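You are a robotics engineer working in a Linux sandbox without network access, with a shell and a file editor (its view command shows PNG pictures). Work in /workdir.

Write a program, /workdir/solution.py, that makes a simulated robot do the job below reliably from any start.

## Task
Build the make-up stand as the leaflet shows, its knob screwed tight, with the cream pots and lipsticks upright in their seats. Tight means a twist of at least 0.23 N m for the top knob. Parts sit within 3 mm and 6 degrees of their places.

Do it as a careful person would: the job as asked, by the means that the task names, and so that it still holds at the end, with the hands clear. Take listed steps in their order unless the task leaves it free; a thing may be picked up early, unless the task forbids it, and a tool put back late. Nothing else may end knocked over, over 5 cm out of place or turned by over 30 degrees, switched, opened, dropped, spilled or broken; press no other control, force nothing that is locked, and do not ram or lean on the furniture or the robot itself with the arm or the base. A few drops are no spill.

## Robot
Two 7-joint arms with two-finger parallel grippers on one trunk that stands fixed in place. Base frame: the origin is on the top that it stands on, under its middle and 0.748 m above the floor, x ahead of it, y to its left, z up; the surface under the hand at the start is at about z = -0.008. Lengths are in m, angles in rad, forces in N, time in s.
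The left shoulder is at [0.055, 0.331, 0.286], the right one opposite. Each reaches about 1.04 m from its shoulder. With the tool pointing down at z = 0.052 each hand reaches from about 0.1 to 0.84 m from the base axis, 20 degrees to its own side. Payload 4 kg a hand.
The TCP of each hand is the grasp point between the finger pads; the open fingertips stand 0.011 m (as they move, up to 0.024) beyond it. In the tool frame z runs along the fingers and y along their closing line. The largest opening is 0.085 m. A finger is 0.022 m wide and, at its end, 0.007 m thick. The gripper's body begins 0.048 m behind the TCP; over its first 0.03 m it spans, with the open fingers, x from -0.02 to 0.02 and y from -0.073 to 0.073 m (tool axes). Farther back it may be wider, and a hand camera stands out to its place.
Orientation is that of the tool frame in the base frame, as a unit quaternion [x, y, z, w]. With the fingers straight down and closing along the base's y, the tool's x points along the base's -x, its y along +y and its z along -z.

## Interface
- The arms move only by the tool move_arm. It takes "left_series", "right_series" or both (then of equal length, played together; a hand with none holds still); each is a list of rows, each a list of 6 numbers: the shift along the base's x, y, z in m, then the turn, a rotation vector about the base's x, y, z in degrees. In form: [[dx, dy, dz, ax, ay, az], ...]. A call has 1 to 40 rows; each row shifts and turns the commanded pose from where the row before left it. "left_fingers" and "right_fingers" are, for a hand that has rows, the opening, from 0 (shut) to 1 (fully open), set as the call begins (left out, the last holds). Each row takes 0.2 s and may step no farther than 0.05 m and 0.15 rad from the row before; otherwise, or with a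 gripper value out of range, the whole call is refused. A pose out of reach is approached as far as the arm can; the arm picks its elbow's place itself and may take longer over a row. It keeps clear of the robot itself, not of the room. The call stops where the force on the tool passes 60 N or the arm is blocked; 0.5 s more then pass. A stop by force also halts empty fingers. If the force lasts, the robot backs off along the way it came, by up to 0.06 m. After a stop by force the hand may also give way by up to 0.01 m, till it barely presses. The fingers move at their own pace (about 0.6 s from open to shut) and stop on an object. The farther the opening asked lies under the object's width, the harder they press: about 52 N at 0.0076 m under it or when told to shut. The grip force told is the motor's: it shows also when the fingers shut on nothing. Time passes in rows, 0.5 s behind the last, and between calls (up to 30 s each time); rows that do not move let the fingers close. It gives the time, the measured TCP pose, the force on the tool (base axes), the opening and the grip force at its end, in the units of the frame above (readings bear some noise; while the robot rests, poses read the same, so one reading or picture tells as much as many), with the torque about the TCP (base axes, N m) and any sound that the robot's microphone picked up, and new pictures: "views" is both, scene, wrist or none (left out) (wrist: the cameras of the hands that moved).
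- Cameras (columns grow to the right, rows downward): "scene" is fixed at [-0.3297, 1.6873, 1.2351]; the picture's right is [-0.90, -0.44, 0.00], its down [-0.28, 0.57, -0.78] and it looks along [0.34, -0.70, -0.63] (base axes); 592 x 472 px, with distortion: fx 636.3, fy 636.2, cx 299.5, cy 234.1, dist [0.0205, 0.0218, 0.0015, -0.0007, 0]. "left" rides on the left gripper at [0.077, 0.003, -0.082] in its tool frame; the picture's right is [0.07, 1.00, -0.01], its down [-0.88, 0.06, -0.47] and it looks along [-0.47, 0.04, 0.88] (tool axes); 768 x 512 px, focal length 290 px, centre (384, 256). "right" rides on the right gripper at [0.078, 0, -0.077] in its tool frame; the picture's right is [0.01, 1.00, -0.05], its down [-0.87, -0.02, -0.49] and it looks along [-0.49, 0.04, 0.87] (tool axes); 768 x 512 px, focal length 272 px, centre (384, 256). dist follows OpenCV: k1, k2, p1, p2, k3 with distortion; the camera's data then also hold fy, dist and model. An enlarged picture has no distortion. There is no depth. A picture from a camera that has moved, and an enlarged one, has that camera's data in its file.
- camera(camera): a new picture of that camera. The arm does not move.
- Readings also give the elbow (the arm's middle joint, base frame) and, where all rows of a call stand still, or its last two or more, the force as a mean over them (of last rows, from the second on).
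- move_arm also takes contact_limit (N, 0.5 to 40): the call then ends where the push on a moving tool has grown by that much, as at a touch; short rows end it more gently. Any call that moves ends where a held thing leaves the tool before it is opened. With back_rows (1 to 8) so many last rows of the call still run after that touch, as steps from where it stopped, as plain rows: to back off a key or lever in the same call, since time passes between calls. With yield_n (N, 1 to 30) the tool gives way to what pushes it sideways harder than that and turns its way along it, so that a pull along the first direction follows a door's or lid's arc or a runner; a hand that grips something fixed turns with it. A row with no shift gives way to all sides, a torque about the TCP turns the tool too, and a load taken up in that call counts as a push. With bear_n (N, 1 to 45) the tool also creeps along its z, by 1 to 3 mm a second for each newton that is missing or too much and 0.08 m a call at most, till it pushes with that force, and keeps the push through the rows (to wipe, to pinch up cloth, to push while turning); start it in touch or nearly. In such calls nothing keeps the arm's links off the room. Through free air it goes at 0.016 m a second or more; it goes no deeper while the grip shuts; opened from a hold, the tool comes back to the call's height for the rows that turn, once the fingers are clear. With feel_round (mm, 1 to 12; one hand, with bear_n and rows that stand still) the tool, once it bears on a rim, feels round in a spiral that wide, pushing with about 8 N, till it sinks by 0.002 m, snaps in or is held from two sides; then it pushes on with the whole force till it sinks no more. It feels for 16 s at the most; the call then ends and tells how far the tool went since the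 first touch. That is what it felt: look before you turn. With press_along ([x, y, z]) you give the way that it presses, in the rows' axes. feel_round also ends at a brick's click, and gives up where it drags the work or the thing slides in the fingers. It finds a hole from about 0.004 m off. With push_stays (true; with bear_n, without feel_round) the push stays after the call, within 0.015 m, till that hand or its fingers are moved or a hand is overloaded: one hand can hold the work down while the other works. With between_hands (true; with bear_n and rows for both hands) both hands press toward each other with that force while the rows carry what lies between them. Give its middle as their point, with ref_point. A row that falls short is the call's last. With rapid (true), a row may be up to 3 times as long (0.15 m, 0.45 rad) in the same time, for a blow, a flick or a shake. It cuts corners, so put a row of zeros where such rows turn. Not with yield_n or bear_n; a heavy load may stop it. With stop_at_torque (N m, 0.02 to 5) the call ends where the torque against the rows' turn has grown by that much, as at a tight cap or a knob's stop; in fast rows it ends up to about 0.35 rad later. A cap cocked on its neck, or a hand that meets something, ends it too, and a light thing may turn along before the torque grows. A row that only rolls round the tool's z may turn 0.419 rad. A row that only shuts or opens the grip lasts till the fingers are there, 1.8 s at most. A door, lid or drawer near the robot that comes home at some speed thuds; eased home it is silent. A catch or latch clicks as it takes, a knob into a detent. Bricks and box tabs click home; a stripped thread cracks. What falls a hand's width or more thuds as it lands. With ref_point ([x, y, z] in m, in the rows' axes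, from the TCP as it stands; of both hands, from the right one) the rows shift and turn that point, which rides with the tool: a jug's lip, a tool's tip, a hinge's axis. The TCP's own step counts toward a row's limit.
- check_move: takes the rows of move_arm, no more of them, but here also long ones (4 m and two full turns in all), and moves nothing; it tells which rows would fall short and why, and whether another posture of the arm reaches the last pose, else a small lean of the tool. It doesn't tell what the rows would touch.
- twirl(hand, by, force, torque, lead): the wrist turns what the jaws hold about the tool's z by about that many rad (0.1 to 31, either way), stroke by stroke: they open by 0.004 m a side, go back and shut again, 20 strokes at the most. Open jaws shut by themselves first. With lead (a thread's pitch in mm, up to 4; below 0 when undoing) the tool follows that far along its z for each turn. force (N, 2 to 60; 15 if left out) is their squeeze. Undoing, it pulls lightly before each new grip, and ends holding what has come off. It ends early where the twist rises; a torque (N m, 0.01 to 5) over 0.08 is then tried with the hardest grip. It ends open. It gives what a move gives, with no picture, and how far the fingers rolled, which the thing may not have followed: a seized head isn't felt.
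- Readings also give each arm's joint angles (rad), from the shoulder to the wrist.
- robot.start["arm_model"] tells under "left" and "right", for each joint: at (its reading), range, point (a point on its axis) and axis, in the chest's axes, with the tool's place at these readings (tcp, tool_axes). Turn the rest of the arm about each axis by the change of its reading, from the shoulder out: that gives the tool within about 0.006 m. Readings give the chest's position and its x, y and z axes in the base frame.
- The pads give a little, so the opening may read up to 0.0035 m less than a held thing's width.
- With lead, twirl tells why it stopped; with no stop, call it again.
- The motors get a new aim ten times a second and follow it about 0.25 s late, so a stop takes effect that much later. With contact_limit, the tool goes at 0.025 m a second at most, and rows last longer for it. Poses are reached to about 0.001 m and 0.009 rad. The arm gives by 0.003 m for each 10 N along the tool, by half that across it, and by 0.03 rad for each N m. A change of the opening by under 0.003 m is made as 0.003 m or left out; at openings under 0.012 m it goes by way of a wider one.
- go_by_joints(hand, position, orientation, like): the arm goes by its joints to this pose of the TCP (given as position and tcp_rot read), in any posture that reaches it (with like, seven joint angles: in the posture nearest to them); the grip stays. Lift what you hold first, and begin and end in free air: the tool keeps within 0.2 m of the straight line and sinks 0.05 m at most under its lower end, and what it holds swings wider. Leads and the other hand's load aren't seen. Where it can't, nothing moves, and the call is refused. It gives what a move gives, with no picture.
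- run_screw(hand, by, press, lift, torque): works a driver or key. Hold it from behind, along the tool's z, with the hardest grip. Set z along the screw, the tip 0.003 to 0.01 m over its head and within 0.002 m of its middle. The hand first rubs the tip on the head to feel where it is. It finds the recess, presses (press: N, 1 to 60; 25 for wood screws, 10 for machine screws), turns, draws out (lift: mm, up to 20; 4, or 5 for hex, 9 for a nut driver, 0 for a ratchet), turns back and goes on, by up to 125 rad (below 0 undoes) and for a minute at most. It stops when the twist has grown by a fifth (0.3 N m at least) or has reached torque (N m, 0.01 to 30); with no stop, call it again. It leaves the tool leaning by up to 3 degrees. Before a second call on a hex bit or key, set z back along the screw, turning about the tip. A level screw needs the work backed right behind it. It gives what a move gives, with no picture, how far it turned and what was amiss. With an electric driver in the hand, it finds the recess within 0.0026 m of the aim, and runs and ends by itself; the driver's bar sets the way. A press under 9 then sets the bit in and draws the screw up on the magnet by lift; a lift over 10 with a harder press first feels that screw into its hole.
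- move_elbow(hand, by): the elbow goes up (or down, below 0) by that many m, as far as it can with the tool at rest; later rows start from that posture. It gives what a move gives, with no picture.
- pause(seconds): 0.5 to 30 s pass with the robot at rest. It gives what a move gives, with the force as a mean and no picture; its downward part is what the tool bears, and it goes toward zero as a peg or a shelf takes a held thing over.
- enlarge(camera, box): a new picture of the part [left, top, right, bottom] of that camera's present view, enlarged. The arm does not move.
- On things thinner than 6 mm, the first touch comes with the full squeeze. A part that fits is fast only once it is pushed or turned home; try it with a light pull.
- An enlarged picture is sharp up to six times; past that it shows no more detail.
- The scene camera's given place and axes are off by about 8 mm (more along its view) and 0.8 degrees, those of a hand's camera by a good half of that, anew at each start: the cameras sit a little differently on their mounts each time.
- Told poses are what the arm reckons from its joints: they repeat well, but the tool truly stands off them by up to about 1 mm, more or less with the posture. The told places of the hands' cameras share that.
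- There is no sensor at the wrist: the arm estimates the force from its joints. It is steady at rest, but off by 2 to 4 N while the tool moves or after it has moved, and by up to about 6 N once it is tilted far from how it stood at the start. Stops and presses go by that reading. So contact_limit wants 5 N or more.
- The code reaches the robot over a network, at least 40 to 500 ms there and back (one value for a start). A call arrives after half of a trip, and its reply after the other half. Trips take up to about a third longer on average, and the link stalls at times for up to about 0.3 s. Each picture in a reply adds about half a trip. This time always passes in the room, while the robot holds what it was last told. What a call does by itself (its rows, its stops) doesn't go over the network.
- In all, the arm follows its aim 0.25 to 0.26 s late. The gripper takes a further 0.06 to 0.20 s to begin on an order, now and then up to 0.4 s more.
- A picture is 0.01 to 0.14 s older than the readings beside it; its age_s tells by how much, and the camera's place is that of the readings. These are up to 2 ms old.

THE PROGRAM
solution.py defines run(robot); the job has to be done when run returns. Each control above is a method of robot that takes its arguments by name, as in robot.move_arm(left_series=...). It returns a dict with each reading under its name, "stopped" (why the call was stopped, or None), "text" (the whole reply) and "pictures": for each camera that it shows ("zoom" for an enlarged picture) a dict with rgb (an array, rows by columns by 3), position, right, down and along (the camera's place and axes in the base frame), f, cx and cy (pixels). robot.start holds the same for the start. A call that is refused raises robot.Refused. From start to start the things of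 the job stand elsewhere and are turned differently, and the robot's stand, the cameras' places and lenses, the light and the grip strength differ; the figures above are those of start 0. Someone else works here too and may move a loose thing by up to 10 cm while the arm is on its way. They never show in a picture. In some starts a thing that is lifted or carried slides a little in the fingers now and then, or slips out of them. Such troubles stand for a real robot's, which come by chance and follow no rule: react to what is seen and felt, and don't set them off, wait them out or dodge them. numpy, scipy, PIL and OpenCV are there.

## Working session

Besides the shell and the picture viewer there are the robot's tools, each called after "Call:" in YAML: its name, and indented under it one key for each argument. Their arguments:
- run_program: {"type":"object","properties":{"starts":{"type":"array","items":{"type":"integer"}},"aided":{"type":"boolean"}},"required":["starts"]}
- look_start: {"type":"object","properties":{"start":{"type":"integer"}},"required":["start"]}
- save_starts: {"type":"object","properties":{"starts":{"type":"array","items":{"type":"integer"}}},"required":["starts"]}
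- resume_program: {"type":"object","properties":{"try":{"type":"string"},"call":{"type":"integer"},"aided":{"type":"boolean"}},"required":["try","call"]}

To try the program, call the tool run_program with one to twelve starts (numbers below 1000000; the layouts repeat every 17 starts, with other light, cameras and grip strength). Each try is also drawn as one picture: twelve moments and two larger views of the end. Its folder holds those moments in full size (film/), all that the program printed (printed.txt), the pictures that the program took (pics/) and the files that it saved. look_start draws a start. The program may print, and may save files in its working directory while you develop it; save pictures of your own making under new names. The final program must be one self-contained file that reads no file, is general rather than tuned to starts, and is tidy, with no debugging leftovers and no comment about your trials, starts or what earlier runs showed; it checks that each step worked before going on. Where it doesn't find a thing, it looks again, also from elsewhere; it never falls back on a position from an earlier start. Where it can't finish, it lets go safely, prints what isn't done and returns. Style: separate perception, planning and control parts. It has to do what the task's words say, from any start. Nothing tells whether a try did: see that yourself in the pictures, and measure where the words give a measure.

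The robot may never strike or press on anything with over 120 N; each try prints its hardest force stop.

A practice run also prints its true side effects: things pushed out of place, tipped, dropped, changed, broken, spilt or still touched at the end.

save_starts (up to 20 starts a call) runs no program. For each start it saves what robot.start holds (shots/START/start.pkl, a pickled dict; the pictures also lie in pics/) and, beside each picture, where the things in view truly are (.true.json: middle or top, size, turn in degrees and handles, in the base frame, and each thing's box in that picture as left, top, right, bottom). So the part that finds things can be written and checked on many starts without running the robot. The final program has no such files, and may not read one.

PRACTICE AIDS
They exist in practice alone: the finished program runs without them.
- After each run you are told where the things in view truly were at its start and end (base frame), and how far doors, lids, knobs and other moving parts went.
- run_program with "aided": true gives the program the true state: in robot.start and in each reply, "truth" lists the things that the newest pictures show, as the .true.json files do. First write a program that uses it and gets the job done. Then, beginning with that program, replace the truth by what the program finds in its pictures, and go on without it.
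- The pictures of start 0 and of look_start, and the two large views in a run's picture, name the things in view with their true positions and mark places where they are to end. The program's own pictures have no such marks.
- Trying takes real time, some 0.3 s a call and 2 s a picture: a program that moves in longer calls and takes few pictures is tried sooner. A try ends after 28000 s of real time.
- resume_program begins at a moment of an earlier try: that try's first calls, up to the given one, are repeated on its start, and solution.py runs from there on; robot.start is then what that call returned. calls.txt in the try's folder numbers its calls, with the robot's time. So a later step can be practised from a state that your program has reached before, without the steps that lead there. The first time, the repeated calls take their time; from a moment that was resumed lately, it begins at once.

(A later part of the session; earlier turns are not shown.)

```bash
cd /workdir && ls && wc -l src/*
```

```text
dev
pics
runs
shots
solution.py
src
start0
   127 src/a_geom.py
   291 src/b_shapes.py
   213 src/c_fit.py
   405 src/d_find.py
    90 src/dd_close.py
   155 src/e_scene.py
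    86 src/f_kin.py
   203 src/g_space.py
   439 src/h_plan.py
   213 src/i_arm.py
   244 src/j_scout.py
   315 src/k_handler.py
   174 src/l_job.py
  2955 total
```

```bash
cd /workdir && cat src/l_job.py
```

```text
# =====================================================================================
# The job
# =====================================================================================

class Job:
    """Works through the leaflet. What comes next follows from the scene, so any step can be tried again."""

    PATIENCE = 60  # how many steps may pass without the stand growing; one that fails counts three times
    MOST_DROPS = 30  # each of them makes a new situation, and so gives back some patience

    def __init__(self, robot):
        self.handler = Handler(robot)
        self.planner = self.handler.planner
        self.explored = self.sought = self.sited = self.tight = self.finished = False

    @property
    def scene(self):
        return self.handler.scene

    def run(self):
        idle = grown = drops = 0
        while not self.finished and idle < self.PATIENCE and drops < self.MOST_DROPS:
            self.planner.variety = np.clip(0.15 * (idle - 8), 0, 3)
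            try:
                self._advance()
                size = len(self.scene.filled) + self.tight
                idle, grown = (0, size) if size > grown else (idle + 1, grown)
            except Trouble as trouble:
                idle, self.sought = idle + 3, False
                print(f"Trying again: {trouble}.")
                note("TROUBLE", trouble); keep(None, self.handler)  #dev
                if isinstance(trouble, Dropped):
                    idle, drops = idle // 2, drops + 1
                    self.scene.lose([trouble.thing])
                    self.scene.stand_sure = False
        if not self.finished:
            self._give_up()

    def _advance(self):
        handler, scene = self.handler, self.scene
        for arm in handler.arms:
            handler.back_off(arm)
        if not self.explored:
            handler.explore()
            self.explored = True
        elif len(scene.filled) == 1 and not scene.stand_sure:
            scene.lose(scene.built())
            scene.filled, self.sited = [], False
        elif scene.missing(handler.loads) and not self.sought:
            handler.search()
            self.sought = True
        elif scene.filled and not scene.stand_sure:
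            handler.find_stand()
        elif handler.loads:
            self._put_away(next(arm for arm in handler.arms if arm.load))
        elif len(scene.filled) < 2 and self._prepare_site():
            return
        elif scene.knob_place in scene.filled and not self.tight:
            handler.tighten(scene.knob_place)
            self.tight, scene.stand_sure = True, False
        elif scene.open_places():
            self._fill(scene.open_places())
        else:
            for arm in handler.arms:
                handler.rest(arm)
            self.finished = True

    def _stock(self, kind):
        if not self.scene.stock(kind):
            raise Trouble(f"a {kind} is nowhere to be seen")
        return self.scene.stock(kind)

    def _prepare_site(self):
        """Does the next thing that is needed for the foot to stand ready and clear, and tells whether there was one."""
        scene = self.scene
        if not self.sited:
            scene.stand, self.sited = self.planner.site(scene, self._stock("foot")[0]), True
            note("SITE", scene.stand[:3, 3], yaw_of(scene.stand))  #dev
        clutter = [thing for thing in self.planner.in_the_way(scene, scene.stand) if thing in scene.loose]
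        if clutter:
            self._set_aside(clutter)
        elif scene.filled and (move := self.planner.staging(scene, self.planner.shut_in(scene))):
            self._move(*move)
        elif not scene.filled:
            foot = self._stock("foot")[0]
            if foot.pose is not scene.stand:
                self.sited = False
                self._move(self.planner.transfers(scene, [foot], [scene.stand], HOVER)[0][0], scene.stand)
            scene.lose(scene.stock("foot"))
            scene.filled.append(scene.places[0])
            self.sited = True
            self.handler.find_stand()
        else:
            return False
        return True

    def _shove(self, thing):
        """Slides a thing that has tipped over into the open, and tells whether that could be done."""
        shove = thing.tipped and self.planner.shove(self.scene, thing)
        if shove:
            self.sought = False
            self.handler.shove(thing, *shove)
        return bool(shove)

    def _pick(self, transfer):
        """Picks a part up. If the fingers keep missing it, it has to lie elsewhere."""
        try:
            self.handler.pick(transfer)
        except Missed:
            if self.planner.variety:
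                self._shove(transfer.thing)
            raise

    def _move(self, transfer, goal):
        if transfer is NO_TRANSFER:
            raise NoRoute("no hand can move the part")
        self._pick(transfer)
        self.handler.set_down(transfer.arm, goal)

    def _set_aside(self, things, places=()):
        """Moves one of the things to a free spot, from which it can be taken to one of the places."""
        scene, planner = self.scene, self.planner
        move = planner.staging(scene, things, places)
        if not move and any(map(self._shove, things)):
            return
        move = move or planner.staging(scene, planner.hindrances(scene, things + [scene.part_at(place) for place in places]))
        if not move:
            self.handler.look_round(things)
            raise NoRoute(f"no hand has room to move the {things[0].kind}")
        self._move(*move)

    def _fill(self, places):
        kind, planned = places[0].kind, None
        if pairs := self.planner.pairings(self.scene, places):
            transfer, planned = pairs[0]
            self._pick(transfer)
        elif relay := next(filter(None, (self.planner.relay(self.scene, thing, places) for thing in self._stock(kind))), None):
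            first, offer, transfer = relay
            self._pick(first)
            self.handler.hand_over(offer, transfer)
        elif turning := self.planner.turning(self.scene, places):
            return self.handler.turn_stand(*turning)
        else:
            return self._set_aside(self._stock(kind), places)
        for place in sorted(places, key=lambda place: place is not planned):
            with contextlib.suppress(NoRoute):
                return self.handler.insert(transfer.arm, place)
        raise NoRoute(f"there is no way to the place of the {kind}")

    def _put_away(self, arm):
        """Frees a hand of a part that could not be built in."""
        spots = self.planner.free_spots(self.scene, arm.load.shape.radius, arm.pose[:3, 3])
        for axes, spot in itertools.product([UPRIGHT, ON_SIDE] * (not arm.hold.plunge) + [ON_FACE], spots):
            for goal in resting_poses(arm.load.shape, axes, spot):
                with contextlib.suppress(NoRoute):
                    return self.handler.set_down(arm, goal)
        raise NoRoute(f"there is no room to put the {arm.load.kind} down")

    def _give_up(self):
        for arm in self.handler.arms:
            with contextlib.suppress(Trouble):
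                self.handler.back_off(arm)
                if arm.load:
                    arm.feel(raised(arm.pose, self.scene.room.level - arm.held.corners[:, 2].min()))
                    self.handler.release(arm)
        for arm in self.handler.arms:
            with contextlib.suppress(Trouble):
                self.handler.rest(arm)
        undone = Counter(place.kind for place in self.scene.places if place not in self.scene.filled)
        print("Not done:", ", ".join([f"{count} x {kind}" for kind, count in undone.items()] + ["tightening the knob"] * (not self.tight)))


def run(robot):
    Job(robot).run()
```

```bash
cd /workdir && cat src/h_plan.py
```

```text
# =====================================================================================
# Planning: grasps, transfers, views and the building site
# =====================================================================================

HOVER = 0.07  # how far above a grip the hand stops to look
FULL_WIDTH, LOOKING_WIDTH = 0.085, 0.014  # the largest opening, and one at which the fingers hide little
PASSING_WAY = 0.1  # how far from a part that it is to take over a hand waits
STRADDLING_WIDTH, STRADDLING_WAY = 0.016, 0.035  # the opening at which, and the way by which, they go over a divider


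class Hold:
    """A way to grip a part: tool poses in its frame, one for each lean, that take the fingers down to a point.

    The point is given for the part at the pose rest. From there the fingers go on by plunge, perhaps to the table.
    farthest is how far from its shoulder an arm can still lift the part.
    """

    def __init__(self, lowest, yaw, width, leans, beyond=8 * MM, cost=0.0, rest=np.eye(4), plunge=0.0, farthest=2.0):
        leans = np.array(leans) * DEG
        self.width, self.opening, self.plunge, self.farthest = width, max(width + 0.008, LOOKING_WIDTH), plunge, farthest
        self.costs = cost + leans ** 2
        pads = [pose(lowest + UP * (beyond * math.cos(lean) + 0.011 * abs(math.sin(lean))), tool_axes(yaw, lean)) for lean in leans]
        self.grasps = inverse(rest) @ pads @ pose(UP * (beyond - finger_reach(width)))

    def withdrawn(self, tool, thing, by):
        """A tool that grips a thing, drawn up in the plane of its pads till the fingertips are that far from it."""
        way = unit(UP - tool[:3, 1] * tool[2, 1])
        tips = apply(tool, [(side, 0, finger_reach(self.width)) for side in (-0.011, 0.011)])
        return shifted(tool, way * ((thing.corners @ way).max() - (tips @ way).min() + by))


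def holds(thing, u):
    """The ways to grip a part."""
    kind, shape = thing.kind, thing.shape

    def up_to(lean):
        return range(-lean, lean + 1, 10)

    def by_top(depth, lean, axes=UPRIGHT, aside=0, yaw=0, **more):
        _, width, height = np.ptp(shape.corners @ axes.T, axis=0)
        return Hold((aside * u, 0, max(height - depth * u, 4 * MM)), yaw, width, up_to(lean), rest=shape.resting(axes), **more)

    if kind == "foot":
        return [Hold(UP * (POST_TOP - 25) * u, 0, 2 * shape.solids[1].half[1], up_to(40), farthest=0.47)]
    if "tier" in kind:
        rim, lowest, small = shape.radius - TIER_WALL * u / 2, TIER_FLOOR * u + 2.5 * MM, kind == "small tier"
        ways = [Hold(heading(turn * DEG) * rim + UP * lowest, (turn + side) * DEG, TIER_WALL * u, up_to(10 if small else 20), beyond=4 * MM)
                for turn in (17, 73) for side in (-90, 90)]
        return ways + [Hold(UP * (HUB_TOP - 8.3) * u, 0, 2 * HUB_HALF * u, up_to(10), beyond=3 * MM, cost=3)] * small
    if "divider" in kind:
        usual = by_top(18 if kind == "long divider" else 16, 40, beyond=6 * MM)
        others = [by_top(16, 50, axes, cost=0.5) for axes in (ON_SIDE, ON_HEAD)]
        end = shape.half[0] / u - 14
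        others += [by_top(0, 40, *way, yaw, cost=3, plunge=3.7 * MM) for yaw in (0, math.pi)
                   for way in ((ON_FACE, 0), (ON_FACE, end), (ON_FACE, -end), (ON_FACE @ ON_SIDE, 4))]
    else:
        usual = by_top({"pot": 24, "knob": 17, "lipstick": 26, "sleeve": 18}[kind], 50, beyond=7 * MM)
        others = [by_top(30, 50, axes, cost=0.5) for axes in (ON_SIDE, ON_HEAD)] + [by_top(shape.half[0] / u + 4, 50, ON_SIDE, cost=1.5)]
    return [usual] + [hold for hold in others if thing.tipped and hold.opening < FULL_WIDTH]


def viewing_poses(mount, point, leans, ranges, yaws=range(0, 360, 30)):
    """Tool poses that show a point in the part of the picture that the fingers leave free. Lean 0 looks straight down."""
    aside = 10 * DEG
    sight = np.array([-math.sin(aside), 0, math.cos(aside)])
    return np.array([pose(point, tool_axes(yaw * DEG, lean * DEG - aside)) @ pose(-mount[:3, 3] - distance * sight)
                     for yaw in yaws for lean in leans for distance in ranges])


def resting_poses(shape, axes, spot):
    """The poses in which a part may be put down on a spot with these axes, turned in any way."""
    span = 360 // (shape.symmetry or 8) if axes is UPRIGHT else 360
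    return [upright(*spot, yaw * DEG) @ shape.resting(axes) for yaw in range(0, span, 45)]


Option = namedtuple("Option", "cost arm tool joints")
Transfer = namedtuple("Transfer", "cost arm thing hold grasp joints")
NO_TRANSFER = Transfer(np.inf, *[None] * 5)


def posture_option(arm, joints):
    return Option(0, arm, arm.kinematics.forward(joints[None])[0][0], joints)


def by_cost(choices):
    """Those of the choices that are possible, the cheapest first."""
    return sorted((choice for choice in choices if choice.cost < np.inf), key=lambda choice: choice.cost)


def hands_apart(*transfers):
    """The gap between the open hands of two transfers when both are at the thing."""
    one, other = (hand_balls(transfer.hold.opening) for transfer in transfers)
    return (norm(apply(transfers[0].grasp, one[:, None, :3]) - apply(transfers[1].grasp, other[:, :3])) - one[:, 3:] - other[:, 3]).min()


def effort(joints, others):
    return 0.3 * np.abs(joints - others).max(-1)


class Planner:
    """Chooses arms, grasps and postures. One arm works at a time while the other rests out of its way.

    variety is how much chance adds to the costs, so that what has failed is not done again in just the same way.
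    It also lets the fingers go into tighter places.
    """

    FOOT_MOVE = 2.8  # as how many moves it counts to carry the heavy foot

    def __init__(self, arms):
        self.arms, self.variety, self.chance = arms, 0.0, np.random.default_rng(0)
        self.trunk = MAST + [(arm.kinematics.shoulder * [1, 1, 0], arm.kinematics.shoulder, 0.062) for arm in arms]

    def space(self, scene, but=None):
        return Space(scene.room, [thing for thing in scene.things() if thing is not but], self.trunk)

    def other(self, arm):
        return self.arms[arm is self.arms[0]]

    def reach(self, arm, space, balls, other_joints=None):
        other = self.other(arm)
        rods = arm_rods(other.kinematics, other.rest if other_joints is None else other_joints)
        return Reach(arm.kinematics, space.with_rods(rods), balls)

    def start_cost(self, arm, joints):
        """What it takes to get an arm to these postures, and the other one out of its way."""
        other = self.other(arm)
        return effort(joints, arm.joints) + effort(other.joints, other.rest) + self.variety * self.chance.random(joints.shape[:-1])

    def options(self, arm, space, tools, balls, rise=0.0, least=MM):
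        """An option for each tool pose, of endless cost if the arm cannot take it."""
        joints, costs = self.reach(arm, space, balls).postures(tools, rise, least)
        return [Option(cost, arm, *rest) for cost, *rest in zip(costs + self.start_cost(arm, joints), tools, joints)]

    def rests(self, arm, space):
        """Options for an arm to wait high up, drawn in and turned outward."""
        shoulder = arm.kinematics.shoulder
        sides = [(side * DEG, yaw * DEG) for side in range(-90, 91, 30) for yaw in (-90, 0, 90)]
        tools = np.array([pose(shoulder + heading(side) * 0.28 + UP * 0.17, tool_axes(side + yaw)) for side, yaw in sides])
        joints, costs = self.reach(arm, space, hand_balls(0.06), self.other(arm).joints).postures(tools, least=0.025)
        costs += [abs(side - math.copysign(1, shoulder[1])) + 0.1 * abs(yaw) + min(self.variety, 1) * self.chance.random() for side, yaw in sides]
        return by_cost(Option(cost, arm, *rest) for cost, *rest in zip(costs, tools, joints))

    def looks(self, space, point, leans, ranges, arms):
        """Options to look at a point with an empty hand."""
        return by_cost(option for arm in arms for option in self.options(
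            arm, space, viewing_poses(arm.mount, point, leans, ranges), hand_balls(LOOKING_WIDTH), least=0.025))

    def side_looks(self, scene, holder):
        """Options for the other hand to look at a load along the line in which the fingers close on it."""
        arm, held = self.other(holder), holder.held
        space = self.space(scene).with_rods(arm_rods(holder.kinematics, holder.joints))
        screens, options = scene.near(held) + [holder.hand], []
        for option in self.looks(space, held.middle, (35, 50, 65), (0.25, 0.35, 0.45), [arm]):
            view = arm.outlook(option.tool)
            worth = abs(unit(held.middle - view.eye) @ holder.pose[:3, 1]) * in_sight(held.corners, view, screens).mean()
            options.append(option._replace(cost=option.cost + 6 * crowding(worth, 0.15, 0.9)))
        return by_cost(options)

    def overviews(self, scene, interest, visited, radius, inset):
        """The options to look down on each new spot that is within radius of one of interest, and by inset within the table."""
        spots = np.mgrid[-0.2:0.9:0.05, -1:1.05:0.05].reshape(2, -1).T
        apart, away = (np.min([np.full(len(spots), np.inf)] + [norm(spots - point[:2]) for point in points], axis=0)
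                       for points in (visited, interest))
        costs = away + sum(0.3 * norm(spots - point) for point in visited[-1:])
        space, inside = self.space(scene), np.array([cv2.pointPolygonTest(scene.room.border, tuple(spot), True) for spot in spots])
        for index in sorted(np.flatnonzero((apart > 0.13) & (away < radius) & (inside > inset)), key=costs.__getitem__):
            arms = [arm for arm in self.arms if norm(spots[index] - arm.kinematics.shoulder[:2]) < 0.75]
            yield self.looks(space, np.r_[spots[index], scene.room.level], [0], [0.53, 0.44], [arm for arm in arms if not arm.load] or arms)

    def grips(self, arm, space, hold, frame, symmetry, rise):
        """Postures and costs for gripping a part at a pose, indexed by the hold's lean and by the part's like turns."""
        tools = frame @ like_turns(symmetry) @ hold.grasps[:, None]
        least = MM * (1 - min(2 * self.variety, 2.5))
        joints, costs = self.reach(arm, space, hand_balls(hold.opening)).postures(tools.reshape(-1, 4, 4), rise, least)
        slope = 2 * crowding(1 - np.abs(tools[..., 2, 1]), 0.1, 0.85)
        leverage = crowding(hold.farthest - norm((frame[:3, 3] - arm.kinematics.shoulder)[:2]), 0, 0.15)
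        return joints.reshape(*tools.shape[:2], 7), costs.reshape(tools.shape[:2]) + slope + leverage

    def transfers(self, scene, things, goals, rise):
        """For each of the things, the best transfer to each of the goals."""
        table, placings = [[NO_TRANSFER] * len(goals) for _ in things], {}
        for row, thing in zip(table, things):
            space, symmetry = self.space(scene, but=thing), thing.shape.symmetry
            for arm, hold in itertools.product(self.arms, holds(thing, scene.unit)):
                picks, pick_costs = self.grips(arm, space, hold, thing.pose, symmetry, HOVER)
                pick_costs = pick_costs + hold.costs[:, None] + self.start_cost(arm, picks)
                for column, goal in enumerate(goals if pick_costs.min() < np.inf else []):
                    if hold.plunge and abs(goal[2, 1]) < 0.9:  # let go from its edges, it would topple
                        continue
                    key = arm, hold.grasps.tobytes(), column
                    if key not in placings:
                        placings[key] = self.grips(arm, space, hold, goal, symmetry, rise)
                    puts, put_costs = placings[key]
                    costs = pick_costs[:, :, None] + put_costs[:, None] + effort(picks[:, :, None], puts[:, None])
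                    lean, turn, _ = np.unravel_index(costs.argmin(), costs.shape)
                    if costs.min() < row[column].cost:
                        grasp = like_turns(symmetry)[turn] @ hold.grasps[lean]
                        row[column] = Transfer(costs.min(), arm, thing, hold, grasp, picks[lean, turn])
        return table

    def pickings(self, scene, thing):
        """Transfers that only pick a thing up: the best for each arm and hold with which that can be done."""
        space, symmetry = self.space(scene, but=thing), thing.shape.symmetry
        for arm, hold in itertools.product(self.arms, holds(thing, scene.unit)):
            picks, costs = self.grips(arm, space, hold, thing.pose, symmetry, HOVER)
            costs = costs + hold.costs[:, None] + self.start_cost(arm, picks)
            lean, turn = np.unravel_index(costs.argmin(), costs.shape)
            if costs.min() < np.inf:
                yield Transfer(costs.min(), arm, thing, hold, like_turns(symmetry)[turn] @ hold.grasps[lean], picks[lean, turn])

    def grippable(self, scene, thing):
        return any(self.pickings(scene, thing))

    def can_grip(self, scene, transfer):
        """Whether the grip of a transfer is possible with its thing where that is now."""
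        tool, balls = transfer.thing.pose @ transfer.grasp, hand_balls(transfer.hold.opening)
        return bool(by_cost(self.options(transfer.arm, self.space(scene, but=transfer.thing), tool[None], balls, least=-3 * MM)))

    def pairings(self, scene, places):
        """Loose parts matched to places of one step, as (transfer, place), the cheapest first."""
        things = scene.stock(places[0].kind)
        goals = [scene.goal(place) for place in places]
        table = self.transfers(scene, things, goals, max(places[0].entry + 0.03, HOVER))
        costs = np.reshape([[min(transfer.cost, 99) for transfer in row] for row in table], (len(things), len(places)))
        pairs = [(table[row][column], places[column]) for row, column in zip(*linear_sum_assignment(costs))]
        return sorted((pair for pair in pairs if pair[0].cost < np.inf), key=lambda pair: pair[0].cost)

    def free_spots(self, scene, radius, near):
        """Spots among the kit with bare table to a radius round them, the nearest to a point first."""
        level, space = scene.room.level, self.space(scene)
        spots = np.mgrid[0.16:0.66:0.03, -0.75:0.76:0.03, level:level + 1].reshape(3, -1).T
        ring = [0.6 * radius * heading(turn * 45 * DEG) for turn in range(8)]
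        spots = spots[space.top_within(spots[:, None] + ring, 0.35 * radius + 0.03).max(1) < level + 0.004]
        away = norm(spots - scene.stand[:3, 3]) - radius
        spots = spots[(away > scene.shapes["large tier"].radius + 0.05) & (away < 0.4)]
        awkward = np.min([np.abs(norm((spots - arm.kinematics.shoulder)[:, :2]) - 0.45) for arm in self.arms], axis=0)
        cramped, chosen = space.top_within(spots, 0.08) > level + 0.1, []
        for spot in spots[np.argsort(norm((spots - near)[:, :2]) + 2 * np.maximum(awkward - 0.08, 0) + 0.3 * cramped)]:
            chosen += [spot] if all(norm(spot - other) > 0.08 for other in chosen) else []
        return chosen[:12]

    def staging(self, scene, things, places=()):
        """A transfer of one of the things to a free spot, and that goal; or None.

        From there it can be taken to one of the places. Failing that, a tipped thing is set as upright as it can be.
        """
        for thing in things:
            without, makeshifts = scene.without([thing]), []
            spots = self.free_spots(without, thing.shape.radius, thing.middle)
            for axes in [UPRIGHT] + [ON_SIDE, ON_FACE] * thing.tipped:
                for spot in spots:
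                    elsewhere = bool(norm((spot - thing.middle)[:2]) > 0.08)
                    if not (elsewhere or (places and thing.tipped)):
                        continue
                    goals, ends = resting_poses(thing.shape, axes, spot), [scene.goal(place) for place in places]
                    ends += [] if axes is UPRIGHT else resting_poses(thing.shape, UPRIGHT, spot)
                    moves = [move for move in zip(self.transfers(scene, [thing], goals, HOVER)[0], goals) if move[0].cost < np.inf]
                    onward = self.transfers(without, [thing.at(goal) for _, goal in moves], ends, HOVER)
                    costs = [move[0].cost + min((transfer.cost for transfer in row), default=0) for move, row in zip(moves, onward)]
                    if min(costs, default=np.inf) < np.inf:
                        return moves[np.argmin(costs)]
                    makeshifts += moves * (thing.tipped and elsewhere)
                if makeshifts:
                    return min(makeshifts, key=lambda move: move[0].cost)
        return None

    def relay(self, scene, thing, places):
        """How to pass a thing that can only be gripped by its edges to the other hand, for one of the places; or None.

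        That is the transfer that picks it up, the option at which it is offered, and the transfer that takes it over.
        """
        space, choices = self.space(scene, but=thing), []
        firsts = list(itertools.takewhile(lambda transfer: transfer.hold.plunge, by_cost(self.pickings(scene, thing))))
        spots = self.free_spots(scene.without([thing]), thing.shape.radius, thing.middle)
        seconds = []
        for arm, hold in itertools.product(self.arms, holds(thing, scene.unit)[:2] if firsts else []):
            placing = np.min([self.grips(arm, space, hold, scene.goal(place), 2, HOVER)[1] for place in places], axis=(0, 2), initial=8)
            seconds += [Transfer(cost, arm, thing, hold, turn @ grasp, None)
                        for turn in like_turns(2) for cost, grasp in zip(placing + hold.costs, hold.grasps)]
        for first in firsts:
            for second in by_cost(second._replace(cost=first.cost + second.cost + 2 * crowding(hands_apart(first, second), 0.004, 0.02))
                                  for second in seconds if second.arm is not first.arm)[:1]:
                choices += itertools.islice(filter(None, (self._meeting(space, first, second, spot) for spot in spots)), 3)
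        return min(choices, key=lambda choice: choice[2].cost, default=None)

    def _meeting(self, space, first, second, spot):
        """The best relay of two transfers above a spot, or None. The second one gets the posture in which its hand waits."""
        up, across = -unit(first.grasp[:3, 2] + second.grasp[:3, 2]), unit(first.grasp[:3, 2] - second.grasp[:3, 2])
        frames = np.array([pose(spot + UP * height, rot_z(yaw * DEG) @ rot_y(tilt * DEG) @ [across, np.cross(up, across), up])
                           for height in (0.08, 0.16) for yaw in range(0, 360, 30) for tilt in (-30, 0, 30)])
        offers, takings = (self.options(each.arm, space, frames @ each.grasp, hand_balls(each.hold.opening), least=0.03)
                           for each in (first, second))
        ways = [2 * effort(offer.joints, first.joints) + 8 * norm(offer.tool[:3, 3] - first.thing.middle) for offer in offers]
        costs = np.array([offer.cost + taking.cost for offer, taking in zip(offers, takings)]) + ways
        for index in np.argsort(costs)[:np.isfinite(costs).sum()]:
            offer, (_, taker, tool, joints) = offers[index], takings[index]
            reach = Reach(taker.kinematics, space.with_rods(arm_rods(offer.arm.kinematics, offer.joints)[:2]), hand_balls(second.hold.opening))
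            waiting = reach.straight(joints, -PASSING_WAY * tool[:3, 2], 0.025)
            if waiting is not None and reach.clearance(joints[None])[0] > 0.025:
                return first, offer, second._replace(cost=second.cost + costs[index], joints=waiting)
        return None

    def shove(self, scene, thing):
        """Options for shut fingers to come down behind or on a thing, and a shift that slides it into the open; or None."""
        space, core, balls = self.space(scene, but=thing), apply(thing.pose, thing.shape.core), hand_balls(0.0)

        def room(shifts):
            return min((other.distance(core + np.reshape(shifts, (-1, 1, 3))).min() for other in scene.near(thing)), default=1)

        choices = []
        for turn in np.radians(range(0, 360, 15)):
            shifts = np.linspace(0, 0.06, 7)[:, None] * heading(turn)
            if room(shifts) < min(room(shifts[0]), 0) - MM:
                continue
            behind, aside, below = ((thing.corners - thing.middle) @ rot_z(turn)).min(0)
            gain = self.grippable(scene.without([thing]), thing.at(shifted(thing.pose, shifts[5]))) + 20 * min(room(shifts[5]), 0.05)
            for ahead, side in itertools.product((behind - 0.016, -0.2 * behind, -0.6 * behind), (0, 0.6, -0.6)):
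                lowest = thing.middle + rot_z(turn) @ [ahead, side * aside, below + 1.5 * MM]
                tools = np.vstack([Hold(lowest, turn + yaw * DEG, 0.0, (-30, 0, 30), beyond=0).grasps for yaw in range(0, 360, 90)])
                tools = tools[np.all([space.hand_clearance(shifted(tools, shift), balls) > 0 for shift in shifts], axis=0)]
                if len(tools) and (ahead < 0 or norm((core - lowest)[:, :2]).min() < 8 * MM):
                    options = by_cost(option._replace(cost=option.cost + norm(option.tool[:2, 2])) for arm in self.arms
                                      for option in self.options(arm, space, tools, balls, HOVER, 0))
                    choices += [(option.cost + abs(side) - 2 * gain, options, shifts[-1]) for option in options[:1]]
        return min(choices, key=lambda choice: choice[0])[1:] if choices else None

    def turning(self, scene, places):
        """An option to grip the bare post, and an angle that turns places on the large tier to where they can be filled; or None."""
        if not places or places[0].carrier.kind != "large tier":
            return None
        hold = holds(scene.built()[0], scene.unit)[0]
        space, balls = self.space(scene.supposing(filled=scene.filled[1:])), hand_balls(hold.opening)
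        tools = scene.stand @ like_turns(4) @ hold.grasps[hold.costs.argmin()]
        options, choices = by_cost(option for arm in self.arms for option in self.options(arm, space, tools, balls, HOVER)), []
        for angles in np.radians([(90, 90), (-90, -90), (180, -180)]):
            pairs = self.pairings(scene.supposing(stand=scene.stand @ upright(0, 0, 0, angles[0])), places)
            for option, angle in itertools.product(options if pairs else [], set(angles)):
                way = option.arm.kinematics.rolled(option.joints, np.linspace(0, angle, 13))
                if option.arm.kinematics.margins(way)[:, 6].min() > 0.2 and self.reach(option.arm, space, balls).clearance(way).min() > 5 * MM:
                    strain = abs(angle) + 4 * norm((option.tool[:3, 3] - option.arm.kinematics.shoulder)[:2])
                    choices.append((option.cost + strain + sum(transfer.cost - 10 for transfer, _ in pairs), option, angle))
        return min(choices, key=lambda choice: choice[0])[1:] if choices else None

    def screwing(self, scene):
        """Options for one hand to straddle a long divider and for the other to turn the knob, or None."""
        knob = scene.part_at(scene.knob_place)
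        hold = holds(knob, scene.unit)[0]
        space, choices = self.space(scene.supposing(filled=[place for place in scene.filled if not place.proud])), []
        for turner in self.arms:
            tools = knob.pose @ like_turns(0) @ hold.grasps[hold.costs.argmin()]
            turning = by_cost(self.options(turner, space, tools, hand_balls(hold.opening), HOVER))
            if not turning or space.hand_clearance(tools, hand_balls(hold.opening)).min() < MM:
                continue
            start = min(turning, key=lambda option: abs(option.joints[6]) + option.cost)
            axis = start.tool[:3, 3] + np.outer([0.05, 0.11, 0.17, 0.3], UP)
            swept = space.with_rods([(axis[0], axis[1], 0.08), (axis[2], axis[3], 0.125)])
            tools = np.array([scene.part_at(place).pose @ pose(np.array([30, 0, 33]) * scene.unit, tool_axes(side, lean * math.cos(side)))
                              @ pose(-0.017 * UP) for place in scene.filled if place.kind == "long divider"
                              for side in (0, math.pi) for lean in np.radians([40, 50, 60, 70])])
            holder = self.other(turner)
            joints, costs = self.reach(holder, swept, hand_balls(STRADDLING_WIDTH), start.joints).postures(
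                tools @ pose(-STRADDLING_WAY * UP), 0.04)
            reached = holder.kinematics.follow(joints, tools)[1]
            choices += [(option.cost + start.cost, option, start) for option in by_cost(
                Option(cost, holder, *rest) for cost, *rest in zip(np.where(reached, costs, np.inf), tools, joints))]
        return min(choices, key=lambda choice: choice[0])[1:] if choices else None

    @staticmethod
    def in_the_way(scene, stand):
        """The loose things that have to go before the stand can be built at a pose."""
        def gap_to(thing):
            return norm((thing.corners - stand[:3, 3])[:, :2]).min()

        radii = {"large tier": scene.shapes["foot"].radius, "foot": -1}
        return [thing for thing in scene.loose + scene.racks if
                gap_to(thing) < radii.get(thing.kind, scene.shapes["large tier"].radius) + 0.012]

    def extra_moves(self, scene, stand, most):
        """How many moves beyond the leaflet's it takes to build the stand at a pose, if fewer than most."""
        cleared = self.in_the_way(scene, stand)
        extra = len(cleared)
        scene = scene.without(cleared + scene.stock("foot")).supposing(stand=stand, filled=scene.steps[0])
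        for places in scene.steps[1:]:
            kind, served = places[0].kind, [place for _, place in self.pairings(scene, places)]
            others = [place for place in places if place not in served]
            turning = self.turning(scene.supposing(filled=scene.filled + served), others)
            extra += (len(scene.stock(kind)) - len(served)) * (0.7 if turning else 3 if "divider" in kind else 1.2)
            scene = scene.without(scene.stock(kind)).supposing(filled=scene.filled + places)
            if extra >= most or not (turning or all(self.grippable(scene, scene.part_at(place)) for place in others)) or \
                    (places[0].proud and not self.screwing(scene)):
                note("site fails at", kind, extra, len(served))  #dev
                return np.inf
        return extra

    def shut_in(self, scene):
        """The loose parts that can be gripped now, but no longer when the stand has grown up to their step."""
        def at_its_step(thing):
            last = max(index for index, place in enumerate(scene.places) if place.kind == thing.kind)
            return scene.supposing(filled=scene.places[:last + 1], loose=[], stand=shifted(
                scene.stand, 5 * MM * unit((thing.middle - scene.stand[:3, 3]) * [1, 1, 0])))

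        return [thing for thing in scene.loose if thing.shape.radius < 0.025 and not self.grippable(at_its_step(thing), thing)
                and self.grippable(scene, thing)]

    def hindrances(self, scene, things):
        """The loose parts next to those of the things that cannot be gripped for such parts, the nearest first."""
        hemmed_in = [thing for thing in things if not self.grippable(scene, thing) and self.grippable(scene.supposing(loose=[]), thing)]
        return [other for thing in hemmed_in for other in sorted(scene.near(thing), key=lambda other: other.distance(thing.corners).min())
                if other in scene.loose]

    def site(self, scene, foot):
        """The pose at which to build the stand: where the foot is, unless another saves work."""
        def clutter(stand):
            return sum(1 if thing.shape.radius < 0.025 else 99 for thing in self.in_the_way(scene, stand))

        best = foot.pose
        least = self.extra_moves(scene, best, 20) if clutter(best) < 20 else np.inf
        if least <= self.FOOT_MOVE:
            return best
        level = scene.room.level
        spots = np.mgrid[0.24:0.55:0.02, -0.5:0.51:0.02, level:level + 1].reshape(3, -1).T
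        spots = spots[self.space(scene.supposing(loose=[], racks=[])).top_within(spots, 0.09) < level + 0.004]
        strain = np.max([np.abs(norm((spots - arm.kinematics.shoulder)[:, :2]) - 0.46) for arm in self.arms], axis=0)
        ranks = np.array([clutter(pose(spot)) for spot in spots]) + 10 * strain + norm(spots - foot.pose[:3, 3])
        tried = []
        for spot in spots[[index for index in np.argsort(ranks) if ranks[index] < 20]]:
            most, apart, yaws = (10, 0.05, (0, 45)) if least < np.inf else (40, 0.03, (0, 45, 22, 67))
            if len(tried) >= most or any(norm(spot - other) < apart for other in tried) or clutter(pose(spot)) + self.FOOT_MOVE >= least:
                continue
            tried.append(spot)
            bare = scene.without(self.in_the_way(scene, pose(spot)))
            for stand in (upright(*spot, yaw * DEG) for yaw in yaws):
                if clutter(stand) + self.FOOT_MOVE < least and self.transfers(bare, [foot], [stand], HOVER)[0][0].cost < np.inf:
                    extra = self.FOOT_MOVE + self.extra_moves(scene, stand, min(least - self.FOOT_MOVE, 20))
                    note("site", spot, yaw_of(stand), extra)  #dev
                    best, least = (stand, extra) if extra < least else (best, least)
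        return best
```

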